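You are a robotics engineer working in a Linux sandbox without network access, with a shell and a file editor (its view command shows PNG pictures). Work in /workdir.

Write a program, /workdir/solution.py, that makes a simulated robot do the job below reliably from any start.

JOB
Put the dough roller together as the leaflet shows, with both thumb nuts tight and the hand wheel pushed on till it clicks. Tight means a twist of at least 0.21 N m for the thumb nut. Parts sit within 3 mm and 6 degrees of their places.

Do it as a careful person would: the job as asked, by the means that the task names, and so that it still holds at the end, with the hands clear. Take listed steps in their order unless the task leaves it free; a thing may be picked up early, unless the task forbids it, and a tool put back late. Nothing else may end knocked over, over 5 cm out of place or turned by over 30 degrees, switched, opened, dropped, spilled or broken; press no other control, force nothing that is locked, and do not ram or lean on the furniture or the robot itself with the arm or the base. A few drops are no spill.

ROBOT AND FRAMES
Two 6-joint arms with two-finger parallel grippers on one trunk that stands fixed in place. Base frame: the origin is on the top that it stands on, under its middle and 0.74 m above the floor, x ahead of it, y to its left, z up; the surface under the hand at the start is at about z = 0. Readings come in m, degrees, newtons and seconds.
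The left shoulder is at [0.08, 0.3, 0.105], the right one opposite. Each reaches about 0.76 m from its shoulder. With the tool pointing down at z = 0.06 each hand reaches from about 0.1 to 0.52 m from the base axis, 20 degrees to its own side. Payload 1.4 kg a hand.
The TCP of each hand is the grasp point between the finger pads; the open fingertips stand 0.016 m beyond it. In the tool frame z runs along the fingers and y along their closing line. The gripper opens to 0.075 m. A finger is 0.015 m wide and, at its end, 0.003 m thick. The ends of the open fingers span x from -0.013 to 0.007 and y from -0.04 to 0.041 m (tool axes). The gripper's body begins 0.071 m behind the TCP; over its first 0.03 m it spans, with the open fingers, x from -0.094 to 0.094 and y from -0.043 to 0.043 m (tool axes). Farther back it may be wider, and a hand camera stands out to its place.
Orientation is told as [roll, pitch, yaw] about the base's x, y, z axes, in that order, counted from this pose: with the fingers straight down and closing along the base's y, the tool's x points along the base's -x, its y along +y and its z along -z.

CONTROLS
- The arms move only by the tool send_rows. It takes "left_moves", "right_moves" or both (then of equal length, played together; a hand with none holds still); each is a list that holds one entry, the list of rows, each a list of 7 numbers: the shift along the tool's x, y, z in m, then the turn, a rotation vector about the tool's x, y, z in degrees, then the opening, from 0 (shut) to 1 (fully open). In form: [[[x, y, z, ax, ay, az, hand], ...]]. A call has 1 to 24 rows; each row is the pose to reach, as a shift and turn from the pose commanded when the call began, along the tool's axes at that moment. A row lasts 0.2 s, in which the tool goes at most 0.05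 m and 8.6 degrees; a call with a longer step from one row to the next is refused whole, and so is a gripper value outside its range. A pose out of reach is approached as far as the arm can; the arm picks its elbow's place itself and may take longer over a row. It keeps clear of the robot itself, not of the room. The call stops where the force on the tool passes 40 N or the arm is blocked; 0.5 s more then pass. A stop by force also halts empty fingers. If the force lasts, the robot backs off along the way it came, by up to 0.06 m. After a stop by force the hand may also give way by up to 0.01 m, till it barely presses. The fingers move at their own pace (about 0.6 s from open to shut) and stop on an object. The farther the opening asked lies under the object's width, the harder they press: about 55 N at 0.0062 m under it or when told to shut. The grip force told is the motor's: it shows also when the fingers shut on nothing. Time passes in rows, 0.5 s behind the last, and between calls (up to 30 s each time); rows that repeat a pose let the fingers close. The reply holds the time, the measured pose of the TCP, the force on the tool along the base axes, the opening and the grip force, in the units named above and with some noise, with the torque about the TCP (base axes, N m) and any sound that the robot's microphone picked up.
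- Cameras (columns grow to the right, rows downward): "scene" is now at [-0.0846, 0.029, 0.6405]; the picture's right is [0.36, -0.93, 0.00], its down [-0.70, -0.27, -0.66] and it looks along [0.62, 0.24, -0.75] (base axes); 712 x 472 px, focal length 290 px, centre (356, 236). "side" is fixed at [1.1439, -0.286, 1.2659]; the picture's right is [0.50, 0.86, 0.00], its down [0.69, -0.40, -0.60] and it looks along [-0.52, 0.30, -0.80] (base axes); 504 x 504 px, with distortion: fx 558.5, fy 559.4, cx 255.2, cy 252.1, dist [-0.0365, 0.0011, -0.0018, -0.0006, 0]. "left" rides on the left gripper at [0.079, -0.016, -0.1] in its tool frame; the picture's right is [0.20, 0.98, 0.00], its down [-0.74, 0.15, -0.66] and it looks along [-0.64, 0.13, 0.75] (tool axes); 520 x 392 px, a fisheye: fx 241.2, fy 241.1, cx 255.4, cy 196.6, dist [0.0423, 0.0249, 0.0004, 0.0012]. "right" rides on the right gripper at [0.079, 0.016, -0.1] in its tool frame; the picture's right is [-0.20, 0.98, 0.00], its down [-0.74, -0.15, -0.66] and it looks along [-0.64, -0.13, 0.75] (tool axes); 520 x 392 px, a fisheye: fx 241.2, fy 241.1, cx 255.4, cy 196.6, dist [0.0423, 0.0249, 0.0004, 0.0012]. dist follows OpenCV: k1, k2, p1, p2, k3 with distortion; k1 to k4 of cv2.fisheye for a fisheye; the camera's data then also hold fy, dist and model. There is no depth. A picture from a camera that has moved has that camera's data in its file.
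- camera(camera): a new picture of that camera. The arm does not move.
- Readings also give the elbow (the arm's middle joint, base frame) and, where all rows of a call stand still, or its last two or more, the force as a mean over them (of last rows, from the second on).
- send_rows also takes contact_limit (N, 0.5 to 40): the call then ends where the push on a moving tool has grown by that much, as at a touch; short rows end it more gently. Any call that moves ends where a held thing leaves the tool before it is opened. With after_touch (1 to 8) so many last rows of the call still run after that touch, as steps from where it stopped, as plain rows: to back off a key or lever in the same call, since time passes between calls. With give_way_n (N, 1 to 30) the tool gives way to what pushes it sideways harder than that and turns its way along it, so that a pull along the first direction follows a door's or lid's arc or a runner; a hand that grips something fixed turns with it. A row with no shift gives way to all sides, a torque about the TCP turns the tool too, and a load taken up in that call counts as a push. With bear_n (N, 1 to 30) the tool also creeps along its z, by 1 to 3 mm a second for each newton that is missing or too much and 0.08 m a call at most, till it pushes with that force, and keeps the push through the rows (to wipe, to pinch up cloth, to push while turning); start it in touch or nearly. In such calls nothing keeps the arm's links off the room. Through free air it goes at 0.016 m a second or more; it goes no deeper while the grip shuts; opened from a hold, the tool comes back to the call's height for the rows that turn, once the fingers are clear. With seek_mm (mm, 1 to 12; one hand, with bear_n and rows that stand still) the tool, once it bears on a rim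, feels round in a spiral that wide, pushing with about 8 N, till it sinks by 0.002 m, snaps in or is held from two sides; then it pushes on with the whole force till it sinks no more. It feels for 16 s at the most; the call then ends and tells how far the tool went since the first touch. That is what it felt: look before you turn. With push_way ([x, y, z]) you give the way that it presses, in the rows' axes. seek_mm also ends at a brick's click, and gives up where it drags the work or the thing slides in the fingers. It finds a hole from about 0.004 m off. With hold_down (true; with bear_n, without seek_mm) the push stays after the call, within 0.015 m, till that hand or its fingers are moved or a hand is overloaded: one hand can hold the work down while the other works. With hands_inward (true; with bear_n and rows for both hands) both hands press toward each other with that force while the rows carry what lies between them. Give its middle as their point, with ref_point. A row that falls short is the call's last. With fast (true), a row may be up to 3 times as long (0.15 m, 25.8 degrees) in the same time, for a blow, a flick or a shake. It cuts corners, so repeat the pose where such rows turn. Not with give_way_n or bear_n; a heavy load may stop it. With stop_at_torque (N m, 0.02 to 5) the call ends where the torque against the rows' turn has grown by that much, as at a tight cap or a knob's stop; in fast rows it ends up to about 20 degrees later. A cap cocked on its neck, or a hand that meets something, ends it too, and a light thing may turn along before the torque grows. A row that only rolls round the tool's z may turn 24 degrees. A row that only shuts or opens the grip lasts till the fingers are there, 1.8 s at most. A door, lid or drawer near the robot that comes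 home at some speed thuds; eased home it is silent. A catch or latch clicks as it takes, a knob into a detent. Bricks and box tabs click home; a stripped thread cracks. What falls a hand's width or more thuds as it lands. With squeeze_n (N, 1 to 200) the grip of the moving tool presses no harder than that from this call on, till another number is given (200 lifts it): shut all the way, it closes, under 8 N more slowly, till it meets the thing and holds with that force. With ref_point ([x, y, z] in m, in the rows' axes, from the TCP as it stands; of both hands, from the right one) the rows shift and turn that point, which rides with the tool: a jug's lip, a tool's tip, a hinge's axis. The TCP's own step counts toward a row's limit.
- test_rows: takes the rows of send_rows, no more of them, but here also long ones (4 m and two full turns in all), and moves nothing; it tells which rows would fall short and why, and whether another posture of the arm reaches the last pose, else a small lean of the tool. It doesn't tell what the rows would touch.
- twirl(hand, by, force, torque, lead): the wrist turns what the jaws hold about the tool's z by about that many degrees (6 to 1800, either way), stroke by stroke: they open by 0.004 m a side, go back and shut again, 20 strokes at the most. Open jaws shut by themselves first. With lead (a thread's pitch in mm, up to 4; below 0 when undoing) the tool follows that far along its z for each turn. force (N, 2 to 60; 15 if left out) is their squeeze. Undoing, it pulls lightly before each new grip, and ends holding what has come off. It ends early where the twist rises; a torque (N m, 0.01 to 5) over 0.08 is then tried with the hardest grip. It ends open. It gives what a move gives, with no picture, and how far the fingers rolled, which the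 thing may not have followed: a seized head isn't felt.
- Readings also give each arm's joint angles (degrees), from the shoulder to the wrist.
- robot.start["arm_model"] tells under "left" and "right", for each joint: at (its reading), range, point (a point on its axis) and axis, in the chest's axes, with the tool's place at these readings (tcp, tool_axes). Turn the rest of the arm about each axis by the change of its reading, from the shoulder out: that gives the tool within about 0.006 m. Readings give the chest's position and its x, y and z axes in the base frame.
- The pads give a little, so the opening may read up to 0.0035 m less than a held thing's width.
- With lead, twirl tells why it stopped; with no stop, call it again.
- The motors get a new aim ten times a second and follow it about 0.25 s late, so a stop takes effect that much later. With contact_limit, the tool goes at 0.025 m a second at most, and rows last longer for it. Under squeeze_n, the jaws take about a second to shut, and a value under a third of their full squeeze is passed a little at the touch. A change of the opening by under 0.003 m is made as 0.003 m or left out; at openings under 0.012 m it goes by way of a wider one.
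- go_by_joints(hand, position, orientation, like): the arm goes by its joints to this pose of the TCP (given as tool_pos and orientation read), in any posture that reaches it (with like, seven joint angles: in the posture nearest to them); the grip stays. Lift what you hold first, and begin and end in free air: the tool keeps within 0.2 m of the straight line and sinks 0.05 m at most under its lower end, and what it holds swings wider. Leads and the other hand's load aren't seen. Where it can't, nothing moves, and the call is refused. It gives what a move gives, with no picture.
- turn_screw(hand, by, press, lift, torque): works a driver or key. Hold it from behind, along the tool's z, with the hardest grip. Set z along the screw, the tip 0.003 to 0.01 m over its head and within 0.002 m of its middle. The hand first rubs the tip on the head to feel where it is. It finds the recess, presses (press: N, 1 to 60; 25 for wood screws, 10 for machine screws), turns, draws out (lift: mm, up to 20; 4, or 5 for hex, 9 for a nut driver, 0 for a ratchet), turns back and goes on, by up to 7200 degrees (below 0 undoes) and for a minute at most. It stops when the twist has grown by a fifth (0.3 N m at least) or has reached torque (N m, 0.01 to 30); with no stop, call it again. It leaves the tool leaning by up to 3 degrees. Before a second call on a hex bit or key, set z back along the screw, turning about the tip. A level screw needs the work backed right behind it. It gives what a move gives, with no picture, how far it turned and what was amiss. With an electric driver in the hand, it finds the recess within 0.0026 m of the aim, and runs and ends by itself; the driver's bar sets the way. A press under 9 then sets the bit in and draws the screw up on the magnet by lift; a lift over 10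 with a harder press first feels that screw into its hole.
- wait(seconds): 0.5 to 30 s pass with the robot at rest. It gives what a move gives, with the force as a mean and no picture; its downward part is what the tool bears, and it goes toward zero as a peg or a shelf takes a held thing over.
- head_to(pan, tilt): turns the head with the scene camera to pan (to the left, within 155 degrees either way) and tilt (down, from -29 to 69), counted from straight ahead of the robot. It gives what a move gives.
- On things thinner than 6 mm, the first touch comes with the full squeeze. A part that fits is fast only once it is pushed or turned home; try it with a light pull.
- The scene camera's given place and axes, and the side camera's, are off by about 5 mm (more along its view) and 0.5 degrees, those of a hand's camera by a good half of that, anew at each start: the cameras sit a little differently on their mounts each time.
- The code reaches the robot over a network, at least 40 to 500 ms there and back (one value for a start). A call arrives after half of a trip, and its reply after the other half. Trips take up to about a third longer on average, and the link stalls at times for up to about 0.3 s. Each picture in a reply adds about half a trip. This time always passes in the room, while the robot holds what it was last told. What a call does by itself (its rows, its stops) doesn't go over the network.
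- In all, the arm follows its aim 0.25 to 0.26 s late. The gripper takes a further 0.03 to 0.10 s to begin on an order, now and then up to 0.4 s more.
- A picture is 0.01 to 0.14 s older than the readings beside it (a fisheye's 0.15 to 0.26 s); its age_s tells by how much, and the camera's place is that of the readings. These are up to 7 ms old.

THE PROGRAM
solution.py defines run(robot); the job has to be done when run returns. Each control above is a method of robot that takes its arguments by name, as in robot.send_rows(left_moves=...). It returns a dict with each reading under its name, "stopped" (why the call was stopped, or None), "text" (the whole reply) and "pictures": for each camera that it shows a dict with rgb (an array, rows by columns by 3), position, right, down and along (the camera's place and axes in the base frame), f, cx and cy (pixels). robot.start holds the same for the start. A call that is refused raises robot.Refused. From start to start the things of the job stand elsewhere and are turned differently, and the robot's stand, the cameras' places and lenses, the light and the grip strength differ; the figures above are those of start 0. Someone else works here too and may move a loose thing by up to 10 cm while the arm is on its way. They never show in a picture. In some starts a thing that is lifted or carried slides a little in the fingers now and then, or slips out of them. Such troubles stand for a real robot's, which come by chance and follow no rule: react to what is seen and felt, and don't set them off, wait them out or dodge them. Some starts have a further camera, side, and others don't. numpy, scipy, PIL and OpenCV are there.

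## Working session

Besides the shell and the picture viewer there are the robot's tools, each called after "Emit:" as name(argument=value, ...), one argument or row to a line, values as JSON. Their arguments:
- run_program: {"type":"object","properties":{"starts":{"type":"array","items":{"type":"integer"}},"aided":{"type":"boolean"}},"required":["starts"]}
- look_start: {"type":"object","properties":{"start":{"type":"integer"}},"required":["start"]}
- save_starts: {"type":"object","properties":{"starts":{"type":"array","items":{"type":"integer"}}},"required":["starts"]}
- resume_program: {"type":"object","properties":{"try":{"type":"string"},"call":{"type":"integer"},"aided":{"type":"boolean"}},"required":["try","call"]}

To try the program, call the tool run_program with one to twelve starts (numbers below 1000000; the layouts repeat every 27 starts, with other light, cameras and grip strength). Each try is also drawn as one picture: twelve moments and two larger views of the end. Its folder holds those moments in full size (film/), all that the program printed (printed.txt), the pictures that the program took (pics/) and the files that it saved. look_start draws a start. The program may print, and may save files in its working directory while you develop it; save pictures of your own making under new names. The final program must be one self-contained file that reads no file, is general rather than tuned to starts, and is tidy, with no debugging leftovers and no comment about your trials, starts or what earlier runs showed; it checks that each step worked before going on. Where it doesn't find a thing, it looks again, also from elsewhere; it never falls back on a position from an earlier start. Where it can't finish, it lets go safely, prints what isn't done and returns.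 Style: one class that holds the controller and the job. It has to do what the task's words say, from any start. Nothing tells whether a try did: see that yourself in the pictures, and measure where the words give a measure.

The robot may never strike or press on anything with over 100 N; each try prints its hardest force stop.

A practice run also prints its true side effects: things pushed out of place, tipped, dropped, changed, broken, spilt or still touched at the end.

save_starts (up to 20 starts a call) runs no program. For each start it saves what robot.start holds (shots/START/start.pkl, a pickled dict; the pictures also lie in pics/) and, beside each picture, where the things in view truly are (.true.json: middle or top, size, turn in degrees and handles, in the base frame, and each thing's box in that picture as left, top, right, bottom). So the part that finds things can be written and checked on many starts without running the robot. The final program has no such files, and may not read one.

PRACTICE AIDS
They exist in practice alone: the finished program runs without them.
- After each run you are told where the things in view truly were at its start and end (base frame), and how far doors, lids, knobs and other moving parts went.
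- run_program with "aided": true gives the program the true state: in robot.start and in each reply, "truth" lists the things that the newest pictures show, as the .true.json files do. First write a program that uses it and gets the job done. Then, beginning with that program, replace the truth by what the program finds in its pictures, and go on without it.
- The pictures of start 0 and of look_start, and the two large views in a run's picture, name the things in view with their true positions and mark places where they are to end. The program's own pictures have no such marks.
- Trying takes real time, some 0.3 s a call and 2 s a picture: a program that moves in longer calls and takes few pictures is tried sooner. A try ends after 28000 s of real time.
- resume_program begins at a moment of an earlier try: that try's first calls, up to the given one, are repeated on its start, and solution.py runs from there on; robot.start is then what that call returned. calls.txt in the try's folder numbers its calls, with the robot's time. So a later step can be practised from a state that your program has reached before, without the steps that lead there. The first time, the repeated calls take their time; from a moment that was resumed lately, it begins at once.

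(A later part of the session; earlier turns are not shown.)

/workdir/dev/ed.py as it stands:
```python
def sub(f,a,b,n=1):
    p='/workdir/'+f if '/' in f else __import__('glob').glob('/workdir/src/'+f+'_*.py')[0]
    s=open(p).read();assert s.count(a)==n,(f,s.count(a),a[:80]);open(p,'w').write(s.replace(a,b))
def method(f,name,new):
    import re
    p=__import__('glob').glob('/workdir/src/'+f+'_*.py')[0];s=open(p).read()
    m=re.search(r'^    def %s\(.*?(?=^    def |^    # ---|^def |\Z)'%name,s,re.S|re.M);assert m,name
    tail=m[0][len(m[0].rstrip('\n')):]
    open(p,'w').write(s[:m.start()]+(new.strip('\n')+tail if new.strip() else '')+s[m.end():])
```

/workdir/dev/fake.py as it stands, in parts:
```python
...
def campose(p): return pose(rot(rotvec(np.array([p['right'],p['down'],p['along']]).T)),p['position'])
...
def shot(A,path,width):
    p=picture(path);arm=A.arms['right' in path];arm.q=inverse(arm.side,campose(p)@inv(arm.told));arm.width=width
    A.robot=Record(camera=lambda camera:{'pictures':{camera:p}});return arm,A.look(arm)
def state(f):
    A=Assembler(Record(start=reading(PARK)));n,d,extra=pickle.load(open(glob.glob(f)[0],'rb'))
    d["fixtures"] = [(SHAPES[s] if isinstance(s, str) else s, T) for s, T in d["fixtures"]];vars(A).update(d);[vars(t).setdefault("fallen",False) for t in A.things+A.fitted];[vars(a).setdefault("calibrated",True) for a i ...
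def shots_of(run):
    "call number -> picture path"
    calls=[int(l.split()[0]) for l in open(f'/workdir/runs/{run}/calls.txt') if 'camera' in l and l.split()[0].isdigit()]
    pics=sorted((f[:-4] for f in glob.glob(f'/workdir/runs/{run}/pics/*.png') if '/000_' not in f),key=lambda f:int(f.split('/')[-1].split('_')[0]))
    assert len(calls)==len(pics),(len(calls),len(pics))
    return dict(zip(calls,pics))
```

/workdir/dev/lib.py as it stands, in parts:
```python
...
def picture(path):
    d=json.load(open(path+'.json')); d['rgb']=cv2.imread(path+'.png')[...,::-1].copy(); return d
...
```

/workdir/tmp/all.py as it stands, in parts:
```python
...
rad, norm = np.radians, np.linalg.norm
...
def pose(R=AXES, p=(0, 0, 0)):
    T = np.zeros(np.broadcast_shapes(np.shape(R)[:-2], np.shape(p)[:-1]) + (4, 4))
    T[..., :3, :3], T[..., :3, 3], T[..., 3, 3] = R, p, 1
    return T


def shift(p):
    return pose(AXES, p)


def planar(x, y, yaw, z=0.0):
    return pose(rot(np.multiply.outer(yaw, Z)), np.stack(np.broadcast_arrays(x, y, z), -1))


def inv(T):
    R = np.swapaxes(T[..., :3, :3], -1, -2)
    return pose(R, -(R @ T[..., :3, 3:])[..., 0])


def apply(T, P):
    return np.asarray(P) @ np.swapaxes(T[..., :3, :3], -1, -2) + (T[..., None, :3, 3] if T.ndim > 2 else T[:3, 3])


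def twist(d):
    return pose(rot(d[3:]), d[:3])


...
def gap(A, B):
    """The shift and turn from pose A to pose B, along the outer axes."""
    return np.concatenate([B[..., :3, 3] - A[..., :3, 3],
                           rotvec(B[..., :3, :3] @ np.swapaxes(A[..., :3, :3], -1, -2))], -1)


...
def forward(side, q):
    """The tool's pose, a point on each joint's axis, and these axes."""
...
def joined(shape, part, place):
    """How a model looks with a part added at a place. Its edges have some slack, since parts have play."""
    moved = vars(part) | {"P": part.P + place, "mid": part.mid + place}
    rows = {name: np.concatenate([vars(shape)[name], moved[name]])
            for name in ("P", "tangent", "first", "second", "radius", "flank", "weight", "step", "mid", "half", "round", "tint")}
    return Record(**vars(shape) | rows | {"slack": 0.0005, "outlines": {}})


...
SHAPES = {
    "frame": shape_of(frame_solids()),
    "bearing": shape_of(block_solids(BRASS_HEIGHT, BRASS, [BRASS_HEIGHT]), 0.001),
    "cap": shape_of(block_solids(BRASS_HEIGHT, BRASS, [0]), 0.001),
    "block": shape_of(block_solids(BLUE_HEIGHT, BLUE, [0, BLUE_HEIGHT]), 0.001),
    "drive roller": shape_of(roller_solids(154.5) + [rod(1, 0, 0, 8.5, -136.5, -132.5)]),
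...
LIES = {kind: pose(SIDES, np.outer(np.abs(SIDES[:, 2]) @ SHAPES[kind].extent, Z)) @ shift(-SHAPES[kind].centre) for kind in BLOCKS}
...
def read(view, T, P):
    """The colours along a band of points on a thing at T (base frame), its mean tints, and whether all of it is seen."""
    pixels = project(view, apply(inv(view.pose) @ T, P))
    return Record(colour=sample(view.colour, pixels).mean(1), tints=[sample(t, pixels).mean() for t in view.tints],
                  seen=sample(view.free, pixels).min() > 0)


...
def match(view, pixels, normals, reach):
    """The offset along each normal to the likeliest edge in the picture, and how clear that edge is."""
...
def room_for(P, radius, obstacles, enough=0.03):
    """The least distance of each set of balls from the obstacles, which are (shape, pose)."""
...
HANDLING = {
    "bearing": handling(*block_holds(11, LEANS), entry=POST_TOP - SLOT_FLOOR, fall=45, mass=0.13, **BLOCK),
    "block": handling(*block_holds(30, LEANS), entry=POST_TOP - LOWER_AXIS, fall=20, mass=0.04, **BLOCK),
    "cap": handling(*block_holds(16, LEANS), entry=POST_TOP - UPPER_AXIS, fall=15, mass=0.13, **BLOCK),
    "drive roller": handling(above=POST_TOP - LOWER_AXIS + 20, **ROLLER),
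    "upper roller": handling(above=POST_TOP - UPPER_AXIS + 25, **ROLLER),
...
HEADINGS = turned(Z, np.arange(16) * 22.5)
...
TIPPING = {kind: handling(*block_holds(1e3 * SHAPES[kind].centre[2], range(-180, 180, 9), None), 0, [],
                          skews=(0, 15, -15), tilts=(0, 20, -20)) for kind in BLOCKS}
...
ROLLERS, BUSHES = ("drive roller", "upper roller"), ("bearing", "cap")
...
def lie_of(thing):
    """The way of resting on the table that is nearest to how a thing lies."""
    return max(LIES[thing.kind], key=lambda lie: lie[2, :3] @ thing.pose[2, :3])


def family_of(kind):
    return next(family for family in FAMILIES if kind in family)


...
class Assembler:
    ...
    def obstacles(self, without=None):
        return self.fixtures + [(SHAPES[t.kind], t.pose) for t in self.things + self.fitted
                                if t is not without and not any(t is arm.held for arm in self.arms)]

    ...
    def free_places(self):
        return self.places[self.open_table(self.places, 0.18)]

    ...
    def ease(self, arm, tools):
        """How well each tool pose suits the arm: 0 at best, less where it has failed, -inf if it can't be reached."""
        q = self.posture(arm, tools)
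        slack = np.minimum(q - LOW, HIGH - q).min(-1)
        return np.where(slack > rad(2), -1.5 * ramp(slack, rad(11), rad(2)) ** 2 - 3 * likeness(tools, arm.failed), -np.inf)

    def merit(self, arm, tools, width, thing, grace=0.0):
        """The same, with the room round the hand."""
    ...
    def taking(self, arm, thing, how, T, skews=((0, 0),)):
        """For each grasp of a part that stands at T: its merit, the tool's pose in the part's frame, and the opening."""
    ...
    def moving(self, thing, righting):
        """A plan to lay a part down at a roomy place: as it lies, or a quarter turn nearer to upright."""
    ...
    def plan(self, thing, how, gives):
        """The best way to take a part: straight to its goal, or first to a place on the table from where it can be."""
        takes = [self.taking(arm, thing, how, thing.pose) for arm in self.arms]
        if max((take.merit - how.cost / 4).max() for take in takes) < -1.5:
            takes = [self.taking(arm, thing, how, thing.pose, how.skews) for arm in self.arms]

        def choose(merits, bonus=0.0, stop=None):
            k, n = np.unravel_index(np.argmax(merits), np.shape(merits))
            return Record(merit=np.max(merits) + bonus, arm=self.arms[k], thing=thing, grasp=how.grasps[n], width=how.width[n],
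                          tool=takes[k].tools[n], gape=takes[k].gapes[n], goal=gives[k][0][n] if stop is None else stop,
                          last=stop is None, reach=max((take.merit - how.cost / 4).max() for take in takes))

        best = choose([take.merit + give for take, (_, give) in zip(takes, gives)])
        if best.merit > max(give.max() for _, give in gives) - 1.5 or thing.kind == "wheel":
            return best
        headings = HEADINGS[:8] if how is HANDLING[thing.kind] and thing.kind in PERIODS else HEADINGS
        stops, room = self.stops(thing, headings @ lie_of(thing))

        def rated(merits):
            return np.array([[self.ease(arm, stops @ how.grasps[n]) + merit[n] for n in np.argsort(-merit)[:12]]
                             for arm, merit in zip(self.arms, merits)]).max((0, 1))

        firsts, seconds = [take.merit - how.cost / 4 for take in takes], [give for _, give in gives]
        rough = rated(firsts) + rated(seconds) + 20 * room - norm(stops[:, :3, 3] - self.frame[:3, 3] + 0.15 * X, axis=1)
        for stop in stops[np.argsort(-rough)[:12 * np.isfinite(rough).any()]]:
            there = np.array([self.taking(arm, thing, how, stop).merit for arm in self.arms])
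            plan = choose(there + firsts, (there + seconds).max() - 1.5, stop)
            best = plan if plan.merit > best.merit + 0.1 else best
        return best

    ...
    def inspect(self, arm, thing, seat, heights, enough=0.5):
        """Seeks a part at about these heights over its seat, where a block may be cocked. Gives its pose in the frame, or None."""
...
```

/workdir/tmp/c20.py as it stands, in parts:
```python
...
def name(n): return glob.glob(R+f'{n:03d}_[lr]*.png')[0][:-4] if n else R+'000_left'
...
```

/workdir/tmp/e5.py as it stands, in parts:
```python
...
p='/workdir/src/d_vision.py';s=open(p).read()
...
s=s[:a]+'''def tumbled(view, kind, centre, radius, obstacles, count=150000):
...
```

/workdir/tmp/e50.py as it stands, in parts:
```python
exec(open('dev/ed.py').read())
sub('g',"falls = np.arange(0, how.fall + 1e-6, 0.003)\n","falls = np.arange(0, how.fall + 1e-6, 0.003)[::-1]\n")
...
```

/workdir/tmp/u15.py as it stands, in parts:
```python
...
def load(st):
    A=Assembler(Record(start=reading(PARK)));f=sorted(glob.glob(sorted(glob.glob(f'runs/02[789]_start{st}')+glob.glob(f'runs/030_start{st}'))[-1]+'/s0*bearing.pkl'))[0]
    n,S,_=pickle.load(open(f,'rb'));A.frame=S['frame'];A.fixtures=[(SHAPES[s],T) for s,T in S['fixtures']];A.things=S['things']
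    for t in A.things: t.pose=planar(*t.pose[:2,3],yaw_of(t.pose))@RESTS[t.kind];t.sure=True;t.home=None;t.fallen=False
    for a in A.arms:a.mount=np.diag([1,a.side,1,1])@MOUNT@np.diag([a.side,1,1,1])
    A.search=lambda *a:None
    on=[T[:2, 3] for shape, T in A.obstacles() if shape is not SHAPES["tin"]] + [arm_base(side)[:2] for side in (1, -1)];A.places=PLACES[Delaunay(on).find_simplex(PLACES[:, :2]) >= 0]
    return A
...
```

```bash
cd /workdir; cat > tmp/c21.py <<'EOF'
exec(open('dev/fake.py').read())
for f in ('141','144'):
  A,_=state(f'tmp/s162_{f}.pkl');t=A.things[-1];how=TIPPING['bearing']
  print([(x.kind,(apply(x.pose,SHAPES[x.kind].centre)*1e3).round(),x.pose[2,:3].round(2)) for x in A.things if x.kind in BUSHES])
  _plan=A.plan
  def plan(thing,how,gives):
    for arm,(stops,m) in zip(A.arms,gives):
        for sk in (((0,0),),how.skews):
            take=A.taking(arm,thing,how,thing.pose,sk)
            print('  ',arm.name,len(sk),'place',stops[0][:3,3],'gives',np.flatnonzero(np.isfinite(m)).tolist(),'takes',np.flatnonzero(np.isfinite(take.merit)).tolist(),'best %.1f'%(take.merit+m).max())
    return _plan(thing,how,gives)
  A.plan=plan
  for snap in (0,1):
    if snap: t.pose=shift(-apply(t.pose,SHAPES[t.kind].P)[:,2].min()*Z)@t.pose
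    print('lowest',apply(t.pose,SHAPES[t.kind].P)[:,2].min());t0=time.time();p=A.moving(t,True);print('merit',p.merit,p.reach,p.last,p.goal[:3,3],p.goal[2,:3],time.time()-t0)
EOF
python3 tmp/c21.py
```

```text
[('bearing', array([219., -45.,  10.]), array([-0.  ,  0.01, -1.  ])), ('bearing', array([432., -20.,  10.]), array([ 0.,  0., -1.])), ('bearing', array([ 403., -224.,    9.]), array([-0.03, -1.  , -0.04]))]
lowest -0.0043553657054384
   left 1 place [ 0.12    0.02   -0.0002] gives [17, 18, 19, 20, 21, 22, 23, 24, 25, 57, 58, 59, 60, 61, 62, 63, 64, 65, 97, 98, 99, 100, 101, 102, 103, 104, 105, 137, 138, 139, 140, 141, 142, 143, 144, 145, 177, 178, 179, 180, 181, 182, 183, 184, 185, 217, 218, 219, 220, 221, 222, 223, 224, 225] takes [135, 215] best -inf
   left 9 place [ 0.12    0.02   -0.0002] gives [17, 18, 19, 20, 21, 22, 23, 24, 25, 57, 58, 59, 60, 61, 62, 63, 64, 65, 97, 98, 99, 100, 101, 102, 103, 104, 105, 137, 138, 139, 140, 141, 142, 143, 144, 145, 177, 178, 179, 180, 181, 182, 183, 184, 185, 217, 218, 219, 220, 221, 222, 223, 224, 225] takes [134, 135, 136, 215] best -inf
   right 1 place [ 0.4    -0.22   -0.0002] gives [16, 17, 18, 19, 20, 21, 22, 23, 24, 25, 56, 57, 58, 59, 60, 61, 62, 63, 64, 65, 96, 97, 98, 99, 100, 101, 102, 103, 104, 105, 136, 137, 138, 139, 140, 141, 142, 143, 144, 145, 176, 177, 178, 179, 180, 181, 182, 183, 184, 185, 216, 217, 218, 219, 220, 221, 222, 223, 224, 225] takes [106, 107, 108, 109, 110, 111, 112, 113, 114, 125, 126, 127, 128, 129, 130, 131, 132, 133, 134, 135, 188, 189, 190, 191, 192, 193, 194, 208, 209, 210, 211, 212, 213, 214, 215] best -inf
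   right 9 place [ 0.4    -0.22   -0.0002] gives [16, 17, 18, 19, 20, 21, 22, 23, 24, 25, 56, 57, 58, 59, 60, 61, 62, 63, 64, 65, 96, 97, 98, 99, 100, 101, 102, 103, 104, 105, 136, 137, 138, 139, 140, 141, 142, 143, 144, 145, 176, 177, 178, 179, 180, 181, 182, 183, 184, 185, 216, 217, 218, 219, 220, 221, 222, 223, 224, 225] takes [106, 107, 108, 109, 110, 111, 112, 113, 114, 115, 116, 125, 126, 127, 128, 129, 130, 131, 132, 133, 134, 135, 136, 188, 189, 190, 191, 192, 193, 194, 195, 208, 209, 210, 211, 212, 213, 214, 215] best -5.3
merit -inf -1.01 False [ 0.12    0.02   -0.0002] [0. 0. 1.] 0.8147373199462891
lowest 0.0
   left 1 place [ 0.12    0.02   -0.0002] gives [17, 18, 19, 20, 21, 22, 23, 24, 25, 57, 58, 59, 60, 61, 62, 63, 64, 65, 97, 98, 99, 100, 101, 102, 103, 104, 105, 137, 138, 139, 140, 141, 142, 143, 144, 145, 177, 178, 179, 180, 181, 182, 183, 184, 185, 217, 218, 219, 220, 221, 222, 223, 224, 225] takes [135, 136, 215] best -inf
   left 9 place [ 0.12    0.02   -0.0002] gives [17, 18, 19, 20, 21, 22, 23, 24, 25, 57, 58, 59, 60, 61, 62, 63, 64, 65, 97, 98, 99, 100, 101, 102, 103, 104, 105, 137, 138, 139, 140, 141, 142, 143, 144, 145, 177, 178, 179, 180, 181, 182, 183, 184, 185, 217, 218, 219, 220, 221, 222, 223, 224, 225] takes [135, 136, 215] best -inf
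   right 1 place [ 0.4    -0.22   -0.0002] gives [16, 17, 18, 19, 20, 21, 22, 23, 24, 25, 56, 57, 58, 59, 60, 61, 62, 63, 64, 65, 96, 97, 98, 99, 100, 101, 102, 103, 104, 105, 136, 137, 138, 139, 140, 141, 142, 143, 144, 145, 176, 177, 178, 179, 180, 181, 182, 183, 184, 185, 216, 217, 218, 219, 220, 221, 222, 223, 224, 225] takes [105, 106, 107, 108, 109, 110, 111, 112, 113, 114, 125, 126, 127, 128, 129, 130, 131, 132, 133, 134, 135, 186, 187, 188, 189, 190, 191, 192, 193, 194, 206, 207, 208, 209, 210, 211, 212, 213, 214, 215] best -3.0
   right 9 place [ 0.4    -0.22   -0.0002] gives [16, 17, 18, 19, 20, 21, 22, 23, 24, 25, 56, 57, 58, 59, 60, 61, 62, 63, 64, 65, 96, 97, 98, 99, 100, 101, 102, 103, 104, 105, 136, 137, 138, 139, 140, 141, 142, 143, 144, 145, 176, 177, 178, 179, 180, 181, 182, 183, 184, 185, 216, 217, 218, 219, 220, 221, 222, 223, 224, 225] takes [105, 106, 107, 108, 109, 110, 111, 112, 113, 114, 115, 116, 125, 126, 127, 128, 129, 130, 131, 132, 133, 134, 135, 136, 186, 187, 188, 189, 190, 191, 192, 193, 194, 195, 206, 207, 208, 209, 210, 211, 212, 213, 214, 215] best -3.0
merit -2.9920883146805943 -1.01 False [ 0.4    -0.22   -0.0002] [0. 0. 1.] 0.78385329246521
[('bearing', array([219., -45.,  10.]), array([-0.  ,  0.01, -1.  ])), ('bearing', array([432., -20.,  10.]), array([ 0.,  0., -1.])), ('bearing', array([ 403., -223.,   10.]), array([-0.01, -1.  , -0.03]))]
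lowest -0.003219599555455874
   left 1 place [ 0.12    0.02   -0.0002] gives [17, 18, 19, 20, 21, 22, 23, 24, 25, 57, 58, 59, 60, 61, 62, 63, 64, 65, 97, 98, 99, 100, 101, 102, 103, 104, 105, 137, 138, 139, 140, 141, 142, 143, 144, 145, 177, 178, 179, 180, 181, 182, 183, 184, 185, 217, 218, 219, 220, 221, 222, 223, 224, 225] takes [135, 215] best -inf
   left 9 place [ 0.12    0.02   -0.0002] gives [17, 18, 19, 20, 21, 22, 23, 24, 25, 57, 58, 59, 60, 61, 62, 63, 64, 65, 97, 98, 99, 100, 101, 102, 103, 104, 105, 137, 138, 139, 140, 141, 142, 143, 144, 145, 177, 178, 179, 180, 181, 182, 183, 184, 185, 217, 218, 219, 220, 221, 222, 223, 224, 225] takes [134, 135, 136, 215] best -inf
   right 1 place [ 0.4    -0.22   -0.0002] gives [16, 17, 18, 19, 20, 21, 22, 23, 24, 25, 56, 57, 58, 59, 60, 61, 62, 63, 64, 65, 96, 97, 98, 99, 100, 101, 102, 103, 104, 105, 136, 137, 138, 139, 140, 141, 142, 143, 144, 145, 176, 177, 178, 179, 180, 181, 182, 183, 184, 185, 216, 217, 218, 219, 220, 221, 222, 223, 224, 225] takes [106, 107, 108, 109, 110, 111, 112, 113, 114, 125, 126, 127, 128, 129, 130, 131, 132, 133, 134, 135, 187, 188, 189, 190, 191, 192, 193, 194, 206, 207, 208, 209, 210, 211, 212, 213, 214, 215] best -inf
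   right 9 place [ 0.4    -0.22   -0.0002] gives [16, 17, 18, 19, 20, 21, 22, 23, 24, 25, 56, 57, 58, 59, 60, 61, 62, 63, 64, 65, 96, 97, 98, 99, 100, 101, 102, 103, 104, 105, 136, 137, 138, 139, 140, 141, 142, 143, 144, 145, 176, 177, 178, 179, 180, 181, 182, 183, 184, 185, 216, 217, 218, 219, 220, 221, 222, 223, 224, 225] takes [106, 107, 108, 109, 110, 111, 112, 113, 114, 115, 116, 125, 126, 127, 128, 129, 130, 131, 132, 133, 134, 135, 136, 187, 188, 189, 190, 191, 192, 193, 194, 195, 206, 207, 208, 209, 210, 211, 212, 213, 214, 215] best -4.3
merit -inf -1.01 False [ 0.12    0.02   -0.0002] [0. 0. 1.] 0.7967274188995361
lowest 0.0
   left 1 place [ 0.12    0.02   -0.0002] gives [17, 18, 19, 20, 21, 22, 23, 24, 25, 57, 58, 59, 60, 61, 62, 63, 64, 65, 97, 98, 99, 100, 101, 102, 103, 104, 105, 137, 138, 139, 140, 141, 142, 143, 144, 145, 177, 178, 179, 180, 181, 182, 183, 184, 185, 217, 218, 219, 220, 221, 222, 223, 224, 225] takes [135, 136, 215] best -inf
   left 9 place [ 0.12    0.02   -0.0002] gives [17, 18, 19, 20, 21, 22, 23, 24, 25, 57, 58, 59, 60, 61, 62, 63, 64, 65, 97, 98, 99, 100, 101, 102, 103, 104, 105, 137, 138, 139, 140, 141, 142, 143, 144, 145, 177, 178, 179, 180, 181, 182, 183, 184, 185, 217, 218, 219, 220, 221, 222, 223, 224, 225] takes [134, 135, 136, 215] best -inf
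   right 1 place [ 0.4    -0.22   -0.0002] gives [16, 17, 18, 19, 20, 21, 22, 23, 24, 25, 56, 57, 58, 59, 60, 61, 62, 63, 64, 65, 96, 97, 98, 99, 100, 101, 102, 103, 104, 105, 136, 137, 138, 139, 140, 141, 142, 143, 144, 145, 176, 177, 178, 179, 180, 181, 182, 183, 184, 185, 216, 217, 218, 219, 220, 221, 222, 223, 224, 225] takes [105, 106, 107, 108, 109, 110, 111, 112, 113, 114, 125, 126, 127, 128, 129, 130, 131, 132, 133, 134, 135, 136, 186, 187, 188, 189, 190, 191, 192, 193, 194, 206, 207, 208, 209, 210, 211, 212, 213, 214, 215] best -2.3
   right 9 place [ 0.4    -0.22   -0.0002] gives [16, 17, 18, 19, 20, 21, 22, 23, 24, 25, 56, 57, 58, 59, 60, 61, 62, 63, 64, 65, 96, 97, 98, 99, 100, 101, 102, 103, 104, 105, 136, 137, 138, 139, 140, 141, 142, 143, 144, 145, 176, 177, 178, 179, 180, 181, 182, 183, 184, 185, 216, 217, 218, 219, 220, 221, 222, 223, 224, 225] takes [105, 106, 107, 108, 109, 110, 111, 112, 113, 114, 115, 116, 125, 126, 127, 128, 129, 130, 131, 132, 133, 134, 135, 136, 186, 187, 188, 189, 190, 191, 192, 193, 194, 195, 206, 207, 208, 209, 210, 211, 212, 213, 214, 215] best -2.3
merit -2.3046690994211527 -1.01 False [ 0.4    -0.22   -0.0002] [0. 0. 1.] 0.800494909286499
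```

```bash
cd /workdir; cat > tmp/e51.py <<'EOF'
exec(open('dev/ed.py').read())
sub('g','''        stops, room = self.stops(thing, headings @ lie_of(thing))

''','''        stops, room = self.stops(thing, headings @ lie_of(thing))
        flat = how.grasps[:, :3, 2] @ lie_of(thing)[2, :3] > -0.55

''')
sub('g',"for n in np.argsort(-merit)[:12]]","for n in np.argsort(99 * flat - merit)[:12]]")
EOF
python3 tmp/e51.py
cat > tmp/c22.py <<'EOF'
exec(open('dev/fake.py').read())
cv2.setNumThreads(1)
seed=int(sys.argv[1]);rng=np.random.default_rng(seed)
for f in ('141','144')[seed:seed+1]:
  A,_=state(f'tmp/s162_{f}.pkl');t=A.things[-1]
  t0=time.time();p=A.moving(t,True);print('merit',p.merit,p.reach,p.goal[:3,3],p.goal[2,:3],time.time()-t0)
# dry righting: a part lies anyhow at a random free place; follow the plans with noise till it can be put in
for trial in range(int(sys.argv[2])):
  A,_=state('tmp/s162_141.pkl');kind=['bearing','block','cap'][trial%3]
  A.things=[x for x in A.things if x.kind not in family_of(kind)]
  P=A.free_places();P=P[room_for(P[:,None],0.,A.obstacles(),.1)>.035];p=rng.choice(P);k=rng.integers(1,5+(kind!='block'))
  t=Record(kind=kind,pose=planar(p[0],p[1],rng.uniform(0,6.28))@LIES[kind][k],fallen=True,home=None,sure=True);A.things.append(t);log=[]
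  for step in range(7):
    c=shift(SHAPES[kind].centre);t.pose=shift(-rng.uniform(0,.003)*Z)@t.pose@c@twist(rng.normal(size=6)*[.001,.001,.001,.02,.02,.02])@inv(c)
    if t.pose[2,2]>.8: break
    pl=A.moving(t,True);log.append('%s%.1f/%.1f%s'%(pl.arm.name[0],pl.merit,pl.reach,'=' if pl.goal[2,:3]@t.pose[2,:3]>.9 else '+'))
    if not np.isfinite(pl.merit): break
    t.pose=pl.goal
  print(kind,k,p[:2].round(2),'OK ' if t.pose[2,2]>.8 else 'BAD',*log,flush=True)
EOF
export OMP_NUM_THREADS=1 OPENBLAS_NUM_THREADS=1; (timeout 170 python3 tmp/c22.py 0 30 > tmp/o0.txt 2>&1 & timeout 170 python3 tmp/c22.py 1 30 > tmp/o1.txt 2>&1; wait); cat tmp/o0.txt tmp/o1.txt
```

```text
merit -inf -1.01 [ 0.12    0.02   -0.0002] [0. 0. 1.] 0.5858087539672852
bearing 4 [ 0.44 -0.14] OK  r-0.4/0.0+
block 4 [0.12 0.1 ] OK  l-0.4/0.0+
cap 1 [ 0.44 -0.06] OK  r-5.0/-4.9+
bearing 1 [0.12 0.02] OK  l-3.9/-1.0= r-1.6/-1.0+
block 4 [ 0.4 -0.1] OK  l-1.9/0.0= r-0.4/0.0+
cap 1 [ 0.24 -0.1 ] OK  r-3.7/-1.0+
bearing 4 [0.44 0.54] OK  l-2.5/0.0= l-1.3/0.0+
block 2 [ 0.28 -0.22] OK  r-0.4/0.0+
cap 2 [ 0.16 -0.1 ] OK  l-0.4/0.0+
bearing 5 [ 0.32 -0.06] OK  r-3.5/-0.0+ r-4.1/-1.0+
block 1 [ 0.4  -0.14] OK  l-2.4/-1.0+
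cap 5 [0.44 0.46] OK  l-5.5/-1.0= r-2.8/-0.0+ r-2.5/0.0= r-1.9/0.0+
bearing 3 [ 0.36 -0.02] OK  l-4.4/-1.0= l-2.2/-1.0+
block 3 [0.24 0.22] OK  l-3.9/-1.0= l-1.4/-1.0+
cap 1 [0.44 0.46] OK  l-6.4/-3.5= r-1.9/-1.0+
bearing 3 [ 0.36 -0.1 ] OK  l-4.3/-1.0= l-1.6/-1.0+
block 3 [ 0.12 -0.02] OK  r-3.9/-1.0= l-1.4/-1.0+
cap 3 [0.2  0.42] OK  l-1.4/-1.0+
bearing 2 [0.2  0.42] OK  l-4.8/-2.3= l-2.2/0.0+
block 1 [0.44 0.54] OK  l-4.0/-1.1= l-1.4/-1.0+
cap 1 [ 0.2  -0.18] OK  r-2.9/-1.0+
bearing 1 [0.16 0.14] OK  r-3.4/-1.0+
block 2 [ 0.44 -0.14] OK  r-1.9/0.0= l-0.4/0.0+
cap 2 [ 0.4 -0.1] OK  r-2.3/0.0+
bearing 3 [0.16 0.14] OK  l-4.3/-1.0= l-2.2/-1.0+
block 3 [ 0.28 -0.14] OK  r-1.4/-1.0+
cap 3 [ 0.28 -0.1 ] OK  r-1.4/-1.0+
bearing 2 [ 0.4  -0.02] OK  r-2.6/-0.1= r-1.4/0.0+
block 2 [0.24 0.14] OK  r-0.4/0.0+
cap 4 [0.2  0.42] OK  l-4.8/-2.2= r-1.9/0.0+
merit -inf -1.01 [ 0.12    0.02   -0.0002] [0. 0. 1.] 0.6119089126586914
bearing 3 [0.28 0.62] OK  l-3.9/-1.0= r-1.7/-1.0+
block 4 [ 0.16 -0.1 ] OK  l-1.9/0.0= l-0.4/0.0+
cap 4 [ 0.48 -0.1 ] OK  r-2.4/-0.1+
bearing 4 [0.2 0.1] OK  l-2.5/0.0= l-2.5/0.0= l-2.5/0.0= r-1.1/0.0+
block 3 [ 0.28 -0.06] OK  r-1.4/-1.0+
cap 2 [ 0.16 -0.06] OK  r-2.5/0.0= l-0.8/0.0+
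bearing 3 [ 0.24 -0.1 ] OK  l-1.8/-1.0+
block 2 [0.44 0.54] OK  l-1.9/0.0= r-0.4/0.0+
cap 4 [ 0.32 -0.06] OK  l-2.5/0.0= r-0.8/0.0+
bearing 5 [0.2  0.42] OK  l-4.4/-0.1= r-2.9/-0.0+ r-2.5/0.0= l-2.5/0.0= r-1.3/0.0+
block 3 [0.4  0.54] OK  l-3.9/-1.0= l-1.4/-1.0+
cap 2 [ 0.16 -0.02] OK  l-2.5/0.0= l-2.5/0.0= r-1.2/0.0+
bearing 3 [ 0.28 -0.1 ] OK  r-3.6/-1.0+
block 1 [0.16 0.02] OK  r-1.4/-1.1+
cap 2 [ 0.16 -0.02] OK  r-1.3/0.0+
bearing 2 [0.44 0.5 ] OK  l-2.5/0.0= r-1.9/0.0+
block 2 [0.16 0.02] OK  l-1.9/0.0= r-0.4/0.0+
cap 5 [ 0.16 -0.14] OK  r-4.4/0.0= r-2.8/0.0+ r-2.5/0.0= r-0.8/0.0+
bearing 5 [0.2  0.18] OK  r-3.4/-0.1+ l-2.5/0.0= l-2.5/0.0= r-1.2/0.0+
block 4 [ 0.36 -0.02] OK  r-0.4/0.0+
cap 1 [0.2  0.42] OK  l-6.9/-3.6= l-2.8/-1.0+
bearing 2 [ 0.24 -0.1 ] OK  l-0.6/0.0+
block 3 [ 0.16 -0.06] OK  r-1.4/-1.0+
cap 4 [ 0.12 -0.1 ] OK  l-2.5/0.0+
bearing 1 [ 0.24 -0.14] OK  r-3.9/-1.0= l-1.3/-1.0+
block 4 [ 0.2  -0.18] OK  r-0.4/0.0+
cap 2 [ 0.16 -0.1 ] OK  r-2.5/0.0= l-2.5/0.0= r-2.5/0.0+
bearing 4 [ 0.24 -0.22] OK  r-0.4/0.0+
block 3 [0.2 0.1] OK  l-3.9/-1.0= l-1.4/-1.0+
cap 2 [ 0.44 -0.18] OK  r-2.5/0.0= l-2.5/0.0+
```

```bash
cd /workdir; cat > tmp/c23.py <<'EOF'
exec(open('dev/fake.py').read())
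A,_=state(f'tmp/s162_141.pkl');thing=A.things[-1];self=A
def plan(thing,how,gives):
    takes = [self.taking(arm, thing, how, thing.pose) for arm in self.arms]
    stops, room = self.stops(thing, HEADINGS @ lie_of(thing));print(len(stops))
    flat = how.grasps[:, :3, 2] @ lie_of(thing)[2, :3] > -0.55
    firsts, seconds = [take.merit - how.cost / 4 for take in takes], [give for _, give in gives]
    for ms in (firsts,seconds):
        for m in ms:
            n=np.argsort(99*flat-m)[:12];print(n,m[n].round(1))
    def rated(merits):
        return np.array([[self.ease(arm, stops @ how.grasps[n]) + merit[n] for n in np.argsort(99*flat-merit)[:12]] for arm, merit in zip(self.arms, merits)]).max((0, 1))
    a,b=rated(firsts),rated(seconds);rough=a+b+20 * room - norm(stops[:, :3, 3] - self.frame[:3, 3] + 0.15 * X, axis=1)
    print(np.isfinite(a).sum(),np.isfinite(b).sum(),np.isfinite(rough).sum())
    for k in np.argsort(-rough)[:40]:
        there = np.array([self.taking(arm, thing, how, stops[k]).merit for arm in self.arms])
        print(stops[k][:3,3].round(2),stops[k][:2,2].round(1),'%.1f %.1f'%(a[k],b[k]),(there+firsts).max(1).round(1),(there+seconds).max(1).round(1))
    return Record()
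A.plan=plan;A.moving(thing,True)
EOF
python3 tmp/c23.py
```

```text
704
[135 215   0   1   4   5   2   3   8   9  10  11] [-1.1 -3.6 -inf -inf -inf -inf -inf -inf -inf -inf -inf -inf]
[113 108 110 109 112 127 111 128 131 130 133 132] [-1. -1. -1. -1. -1. -1. -1. -1. -1. -1. -1. -1.]
[104 184 185 105  19  61  20  21  59  60  62  63] [-1. -1. -1. -1. -0. -0. -0. -0. -0. -0. -0. -0.]
[184 104 185 105 136 216  20  21  59  60  62  63] [-1.  -1.  -1.  -1.  -1.1 -1.1 -0.  -0.  -0.  -0.  -0.  -0. ]
660 526 526
[0.2  0.13 0.01] [-0.4  0.9] -1.0 -0.0 [-5. -1.] [-inf -inf]
[0.21 0.14 0.01] [-1.  0.] -1.0 -0.0 [-1.2 -1. ] [-inf -inf]
[0.13 0.1  0.01] [-0.9  0.4] -1.0 -0.0 [-inf  -1.] [-inf -inf]
[0.2  0.13 0.01] [0. 1.] -1.0 -0.1 [-1.2 -1. ] [-inf -inf]
[0.12 0.09 0.01] [0. 1.] -1.0 -0.0 [-inf -1.4] [-inf -inf]
[0.12 0.09 0.01] [0.4 0.9] -1.0 -0.0 [-1.2 -inf] [-inf -inf]
[0.16 0.13 0.01] [-0.4  0.9] -1.0 -0.0 [-inf  -1.] [-inf -inf]
[0.16 0.13 0.01] [0. 1.] -1.0 -0.0 [-1.2 -1. ] [-inf -inf]
[0.13 0.1  0.01] [-1.  0.] -1.0 -0.1 [-inf  -1.] [-inf -inf]
[0.25 0.14 0.01] [-1.  0.] -1.0 -0.0 [-1.2 -1. ] [-inf -inf]
[0.25 0.18 0.01] [-1.  0.] -1.0 -0.0 [-3.3 -2.2] [-inf -inf]
[ 0.13 -0.05  0.01] [-0.7 -0.7] -1.0 -0.0 [-inf  -1.] [-inf -inf]
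[ 0.13 -0.06  0.01] [-0.9 -0.4] -1.0 -0.0 [-inf  -1.] [-inf -inf]
[ 0.33 -0.06  0.01] [-1.  0.] -1.0 -0.0 [-1.2 -1. ] [-inf -1.8]
[ 0.32 -0.07  0.01] [0.4 0.9] -1.0 -0.0 [-1.2 -1. ] [-inf -inf]
[ 0.37 -0.06  0.01] [-0.9 -0.4] -1.0 -0.0 [-1.2 -1. ] [-inf -1.8]
[ 0.37 -0.06  0.01] [-1.  0.] -1.0 -0.0 [-1.2 -1. ] [-inf -inf]
[ 0.36 -0.07  0.01] [0.4 0.9] -1.0 -0.0 [-1.2 -1. ] [-inf -inf]
[0.21 0.18 0.01] [-1.  0.] -1.0 -0.0 [-inf -1.5] [-inf -inf]
[ 0.16 -0.09  0.01] [ 0.4 -0.9] -1.0 -0.0 [-inf  -1.] [-inf -1.4]
[ 0.17 -0.1   0.01] [-0.9 -0.4] -1.0 -0.0 [-inf  -1.] [-inf -inf]
[ 0.17 -0.1   0.01] [-1.  0.] -1.0 -0.0 [-inf  -1.] [-inf -inf]
[ 0.13 -0.09  0.01] [-0.7 -0.7] -1.0 -0.0 [-inf  -1.] [-inf -inf]
[ 0.12 -0.09  0.01] [ 0.4 -0.9] -1.0 -0.0 [-inf  -1.] [-inf -1.5]
[ 0.13 -0.1   0.01] [-0.9 -0.4] -1.0 -0.0 [-inf  -1.] [-inf -inf]
[ 0.11 -0.09  0.01] [ 0.7 -0.7] -1.0 -0.0 [-inf  -1.] [-inf -1.4]
[ 0.13 -0.1   0.01] [-1.  0.] -1.0 -0.0 [-inf  -1.] [-inf -inf]
[ 0.32 -0.11  0.01] [0.4 0.9] -1.0 -0.0 [-1.2 -1. ] [-inf -inf]
[ 0.37 -0.1   0.01] [-0.9 -0.4] -1.0 -0.0 [-4.6 -1. ] [-inf -1.8]
[ 0.32 -0.11  0.01] [0. 1.] -1.0 -0.0 [-1.2 -1. ] [-inf -inf]
[ 0.37 -0.1   0.01] [-1.  0.] -1.0 -0.0 [-1.2 -1. ] [-inf -1.8]
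[ 0.37 -0.1   0.01] [-0.9  0.4] -1.0 -0.0 [-1.3 -1. ] [-inf -2.7]
[ 0.11 -0.05  0.01] [ 0.7 -0.7] -1.0 -0.1 [-inf  -1.] [-inf -1.4]
[ 0.36 -0.11  0.01] [0.4 0.9] -1.0 -0.0 [-1.2 -1. ] [-inf -inf]
[ 0.17 -0.09  0.01] [-0.7 -0.7] -1.0 -0.0 [-inf  -1.] [-inf -inf]
[ 0.2  -0.13  0.01] [-0. -1.] -1.0 -0.0 [-inf  -1.] [-inf -1.4]
[ 0.36 -0.11  0.01] [0. 1.] -1.0 -0.0 [-1.2 -1. ] [-inf -inf]
[ 0.33 -0.06  0.01] [-0.9 -0.4] -1.0 -0.1 [-1.2 -1. ] [-inf -1.8]
[ 0.32 -0.07  0.01] [0. 1.] -1.0 -0.1 [-1.2 -1. ] [-inf -inf]
[ 0.16 -0.13  0.01] [-0. -1.] -1.0 -0.0 [-inf  -1.] [-inf -1.8]
```

```bash
cd /workdir; cat > tmp/e52.py <<'EOF'
exec(open('dev/ed.py').read())
sub('g',"for n in np.argsort(99 * flat - merit)[:12]]","for n in np.argsort(-merit)[:12]]")
sub('g','''        flat = how.grasps[:, :3, 2] @ lie_of(thing)[2, :3] > -0.55
''','''        steep = how.grasps[:, :3, 2] @ lie_of(thing)[2, :3] < -0.55
''')
sub('g','''        rough = rated(firsts) + rated(seconds) + 20 * room - norm(stops[:, :3, 3] - self.frame[:3, 3] + 0.15 * X, axis=1)
''','''        detour = norm(stops[:, :3, 3] - self.frame[:3, 3] + 0.15 * X, axis=1)
        rough = rated(firsts) + rated(np.where(steep, seconds, -np.inf)) + 20 * room - detour
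''')
EOF
python3 tmp/e52.py
python3 - <<'EOF'
exec(open('dev/lib.py').read())
for k,h in HANDLING.items(): print(k,(h.grasps[:,:3,2]@LIES[k][0][2,:3]<-.55).mean())
EOF
export OMP_NUM_THREADS=1 OPENBLAS_NUM_THREADS=1; (timeout 170 python3 tmp/c22.py 0 45 > tmp/o0.txt 2>&1 & timeout 170 python3 tmp/c22.py 1 45 > tmp/o1.txt 2>&1; wait); cat tmp/o0.txt tmp/o1.txt | awk '/merit|BAD/ || NF>7'; grep -c OK tmp/o0.txt tmp/o1.txt
```

```text
bearing 1.0
block 1.0
cap 1.0
drive roller 1.0
upper roller 1.0
bridge 1.0
nut 1.0
plate 1.0
wheel 0.9923664122137404
merit -4.277155889492132 -1.01 [0.2038 0.1492 0.0125] [ 0. -1.  0.] 0.6267502307891846
block 4 [ 0.4 -0.1] OK  l-1.9/0.0= r-0.4/0.0+
cap 1 [ 0.24 -0.1 ] OK  r-3.7/-1.0+
cap 2 [ 0.16 -0.1 ] OK  l-0.4/0.0+
bearing 5 [ 0.32 -0.06] OK  r-3.5/-0.0+ r-4.1/-1.0+
cap 5 [0.44 0.46] OK  l-5.3/-1.0= r-2.9/-0.0+ r-2.5/0.0= l-0.9/0.0+
bearing 3 [ 0.36 -0.02] OK  l-4.3/-1.0= l-2.2/-1.0+
bearing 3 [ 0.36 -0.1 ] OK  l-4.3/-1.0= l-1.6/-1.0+
block 3 [ 0.12 -0.02] OK  r-3.9/-1.0= l-1.4/-1.0+
block 2 [ 0.44 -0.14] OK  r-1.9/0.0= l-0.4/0.0+
cap 3 [ 0.28 -0.1 ] OK  r-1.4/-1.0+
bearing 2 [ 0.4  -0.02] OK  r-2.6/-0.1= l-1.8/0.0+
bearing 2 [ 0.36 -0.22] OK  r-2.5/0.0= l-1.3/0.0+
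block 4 [ 0.24 -0.1 ] OK  r-0.5/0.0+
block 2 [ 0.2  -0.14] OK  l-1.9/0.0= l-0.4/0.0+
cap 3 [ 0.44 -0.18] OK  r-4.3/-1.0= l-1.7/-1.0+
cap 5 [ 0.28 -0.26] OK  r-2.8/0.0+ r-2.5/0.0= l-0.6/0.0+
cap 1 [ 0.44 -0.22] OK  r-4.3/-1.0= l-1.9/-1.0+
merit -4.277155889492112 -1.01 [0.2038 0.1492 0.0125] [ 0. -1.  0.] 0.5760183334350586
block 4 [ 0.16 -0.1 ] OK  l-1.9/0.0= l-0.4/0.0+
cap 4 [ 0.48 -0.1 ] OK  r-2.4/-0.1+
bearing 4 [0.2 0.1] OK  l-2.5/0.0= l-2.5/0.0= l-2.5/0.0= l-1.1/0.0+
cap 2 [ 0.16 -0.06] OK  r-2.5/0.0= l-0.8/0.0+
bearing 3 [ 0.24 -0.1 ] OK  l-1.8/-1.0+
cap 4 [ 0.32 -0.06] OK  r-2.5/0.0= l-0.7/0.0+
bearing 5 [0.2  0.42] OK  l-4.4/-0.1= r-2.9/-0.0+ r-2.5/0.0= l-2.5/0.0= l-1.8/0.0+
cap 2 [ 0.16 -0.02] OK  l-2.5/0.0= l-2.5/0.0= r-1.2/0.0+
bearing 3 [ 0.28 -0.1 ] OK  r-3.6/-1.0+
bearing 2 [0.44 0.5 ] OK  l-2.6/0.0= l-2.1/0.0+
cap 5 [ 0.16 -0.14] OK  r-4.3/0.0= r-2.8/0.0+ r-2.5/0.0= l-1.5/0.0+
bearing 5 [0.2  0.18] OK  r-3.4/-0.1+ l-2.5/0.0= l-2.4/0.0+
block 4 [ 0.16 -0.1 ] OK  r-0.4/0.0+
cap 3 [ 0.4  -0.02] OK  r-4.5/-1.1= l-1.8/-1.0+
bearing 1 [ 0.16 -0.14] OK  r-4.3/-1.0= l-3.0/-1.0+
block 2 [ 0.2 -0.1] OK  l-1.9/0.0= r-0.4/0.0+
cap 2 [ 0.48 -0.1 ] OK  r-3.5/-0.9= l-2.6/0.0+
bearing 5 [ 0.36 -0.18] OK  r-4.3/-0.0= r-2.8/0.0+ l-2.5/0.0= l-0.8/0.0+
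bearing 5 [ 0.44 -0.14] OK  r-2.8/0.0+ r-2.5/0.0= l-2.5/0.0= r-1.3/0.0+
cap 5 [ 0.36 -0.06] OK  r-3.8/0.0+ r-2.5/0.0= l-2.5/0.0= l-1.4/0.0+
bearing 5 [ 0.24 -0.14] OK  r-2.8/0.0+ r-2.5/0.0= l-1.3/0.0+
block 4 [ 0.44 -0.14] OK  r-1.9/0.0= l-0.7/0.0+
cap 1 [ 0.44 -0.06] OK  l-6.1/-2.7= l-4.3/-1.0= r-2.0/-1.0+
bearing 5 [ 0.44 -0.14] OK  r-2.8/0.0+ l-2.5/0.0= l-1.0/0.0+
block 1 [ 0.44 -0.18] OK  r-4.0/-1.1= r-1.4/-1.0+
bearing 5 [ 0.12 -0.1 ] OK  r-4.3/0.0= r-2.8/0.0+ r-2.5/0.0= l-1.2/0.0+
cap 3 [ 0.36 -0.02] OK  l-4.3/-1.0= l-1.8/-1.0+
tmp/o0.txt:45
tmp/o1.txt:45
```

```bash
cd /workdir; cat > tmp/c24.py <<'EOF'
exec(open('dev/fake.py').read())
import re
cv2.setNumThreads(1)
_fit=fit;FITS=[]
def fit(*a,**k):
    FITS.append(_fit(*a,**k));return FITS[-1]
MMDEG = np.array([1e3] * 3 + [180 / np.pi] * 3)
tot=chg=0;margins=[]
for run in sys.argv[1:]:
    run=run.split('/')[-1]
    try: pics=shots_of(run)
    except AssertionError: continue
    if not os.path.exists(f'runs/{run}/data.pkl'): continue
    DATA=pickle.load(open(f'runs/{run}/data.pkl','rb'))
    states=sorted(glob.glob(f'runs/{run}/s[0-9]*_put.pkl'));lines=open(f'runs/{run}/log.txt').read().splitlines()
    for i,l in enumerate(lines):
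        mi=re.match(r'\s*(\d+)\s+inspect (cap|bearing|block) ',l)
        if not mi: continue
        m=re.match(r'\s*(\d+)\s+sight (\w+) (built|frame) q ([\d.]+) n (\d+) (None|\[.*?\]) err \[(.*?)\] \[(.*?)\] \[(.*?)\]',lines[i-1])
        if not m or int(m[1]) not in pics: continue
        n=int(m[1]);ss=[s for s in states if int(s.split('/')[-1][1:5])<n]
        if not ss: continue
        A,(name,seat)=state(ss[-1]);A.built=SHAPES['frame']
        for t in A.fitted: A.built=joined(A.built,SHAPES[t.kind],(inv(A.frame)@t.pose)[:3,3])
        thing=A.arms[name=='right'].held
        if thing is None or thing.kind!=mi[2]: continue
        for a in A.arms: a.held=None
        arm=A.arms[m[2]=='right'];thing.pose=A.frame@seat
        arm.error=np.r_[rad(np.array(m[7].split(),float)),np.array(m[8].split(),float)/1e3,np.array(m[9].split(),float)/MMDEG]
        q=[d[5] for d in DATA if d[1]==arm.side and d[0]<=n][-1];arm.told=inv(forward(arm.side,q)[0])@campose(picture(pics[n]))
        arm,v=shot(A,pics[n],.075);A.sight_frame=lambda *a:True;how=HANDLING[thing.kind];FITS.clear()
        heights=np.arange(how.loose, how.entry + 0.006, 0.006)
        T=A.inspect(arm,thing,seat,heights,.55);qs=np.array([f.quality for f in FITS]);qs[0]+=.1
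        lv,ck=qs[:len(heights)].max(),qs[len(heights):].max();tot+=1;margins.append(lv-ck)
        if ck>lv-.05: chg+=1;print(run,n,thing.kind,'level %.2f cocked %.2f'%(lv,ck),None if T is None else (gap(seat,T)*MMDEG).round(1),'| was',l.split(' n ')[-1],flush=True)
print(tot,chg,np.percentile(margins,[1,5,50]))
EOF
export OMP_NUM_THREADS=1 OPENBLAS_NUM_THREADS=1; ls -d runs/04[0-58]_* | wc -l; (timeout 250 python3 tmp/c24.py runs/04[0-2]_* > tmp/o0.txt 2>&1 & timeout 250 python3 tmp/c24.py runs/04[3458]_* > tmp/o1.txt 2>&1; wait); cat tmp/o0.txt tmp/o1.txt | cut -c1-200
```

```text
25
Traceback (most recent call last):
  File "/workdir/tmp/c24.py", line 36, in <module>
    print(tot,chg,np.percentile(margins,[1,5,50]))
                  ~~~~~~~~~~~~~^^^^^^^^^^^^^^^^^^
IndexError: index -1 is out of bounds for axis 0 with size 0
72 0 [0.2642 0.3088 0.5846]
```

```bash
cd /workdir; cat tmp/c13.py; head -5 runs/049_start172/calls.txt | cut -c1-150; ls runs/049_start172/pics | grep png | head -30 | tr '\n' ' '; python3 - <<'EOF'
exec(open('dev/fake.py').read())
p=shots_of('049_start172');print({k:v.split('/')[-1] for k,v in p.items() if 280<int(v.split('/')[-1].split('_')[0])<300})
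EOF
```

```text
exec(open('dev/fake.py').read())
R='runs/049_start162/pics/'
MMDEG = np.array([1e3] * 3 + [180 / np.pi] * 3)
_seek=seek
def seek(*a,**k):
    global F;F=_seek(*a,**k);F.view,F.shape=a[:2];return F
d=pickle.load(open('shots/162/start.pkl','rb'))
A=Assembler(Record(start=d));A.find_frame(picture(R+'000_scene'))
for arm in A.arms:
    arm.told=inv(forward(arm.side,arm.q)[0])@campose(d['pictures'][arm.name])
    arm.mount=find_mount(view_of(picture(R+'000_'+arm.name)),arm.side,arm.width)
def name(n): return glob.glob(R+f'{n:03d}_[lr]*.png')[0][:-4] if n else R+'000_left'
def sf(n,w):
    arm,v=shot(A,name(n),w);ok=A.sight_frame(arm,v);print(n,arm.name,ok,'%.2f %d'%(F.quality,F.support),np.degrees(arm.error[:6]).round(1));return arm,v
def show(): print('   known',' '.join('%s(%d,%d,%d|%.1f|%d)'%(t.kind[:5],*apply(t.pose,SHAPES[t.kind].centre)*1e3,t.pose[2,2],t.sure) for t in A.things if t.kind in BUSHES))
sf(0,.075)
for n in (9,12,14,17):
    if not A.arms[1].calibrated: sf(n,.075)
A.arms[0].q=rad([145,45,25,80,0,0]);A.arms[1].q=rad([-130,20,62,80,0,0])
for p in ('024_scene','027_scene','033_scene'):
    if p[:3]=='033': A.arms[0].q=rad([-80,45,25,80,0,0])
    v=A.scene_view(picture(R+p));A.find_leaflet(v);A.find_tins(v);A.survey(v)
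show()
def near(x,y): return min((t for t in A.things if t.kind in BUSHES),key=lambda t:norm(t.pose[:2,3]-[x,y]))
def cf(n,w,t):
    arm,v=shot(A,name(n),w);ok=A.confirm(arm,t);print(n,arm.name,'confirm',ok,'%.2f %d'%(F.quality,F.support),'agree %.2f'%agreement(v,F.shape,F.pose[None],.002,True)[0],'dist %.2f'%norm(F.pose[:3,3]));show();return v
1 2.0 s go_by_joints
2 4.2 s send_rows
3 5.2 s go_by_joints
4 7.8 s send_rows
5 12.4 s send_rows
000_left.png 000_right.png 000_scene.png 000_side.png 009_right.png 012_right.png 014_right.png 017_right.png 024_scene.png 027_scene.png 033_scene.png 035_left.png 044_right.png 048_right.png 052_right.png 059_left.png 068_left.png 070_left.png 074_left.png 078_left.png 082_left.png 084_left.png 090_left.png 093_left.png 1003_left.png 1010_left.png 1016_left.png 1018_left.png 1022_left.png 1024_left.png {240: '282_left', 242: '284_left', 247: '289_left', 249: '291_left', 251: '293_left', 254: '296_left'}
```

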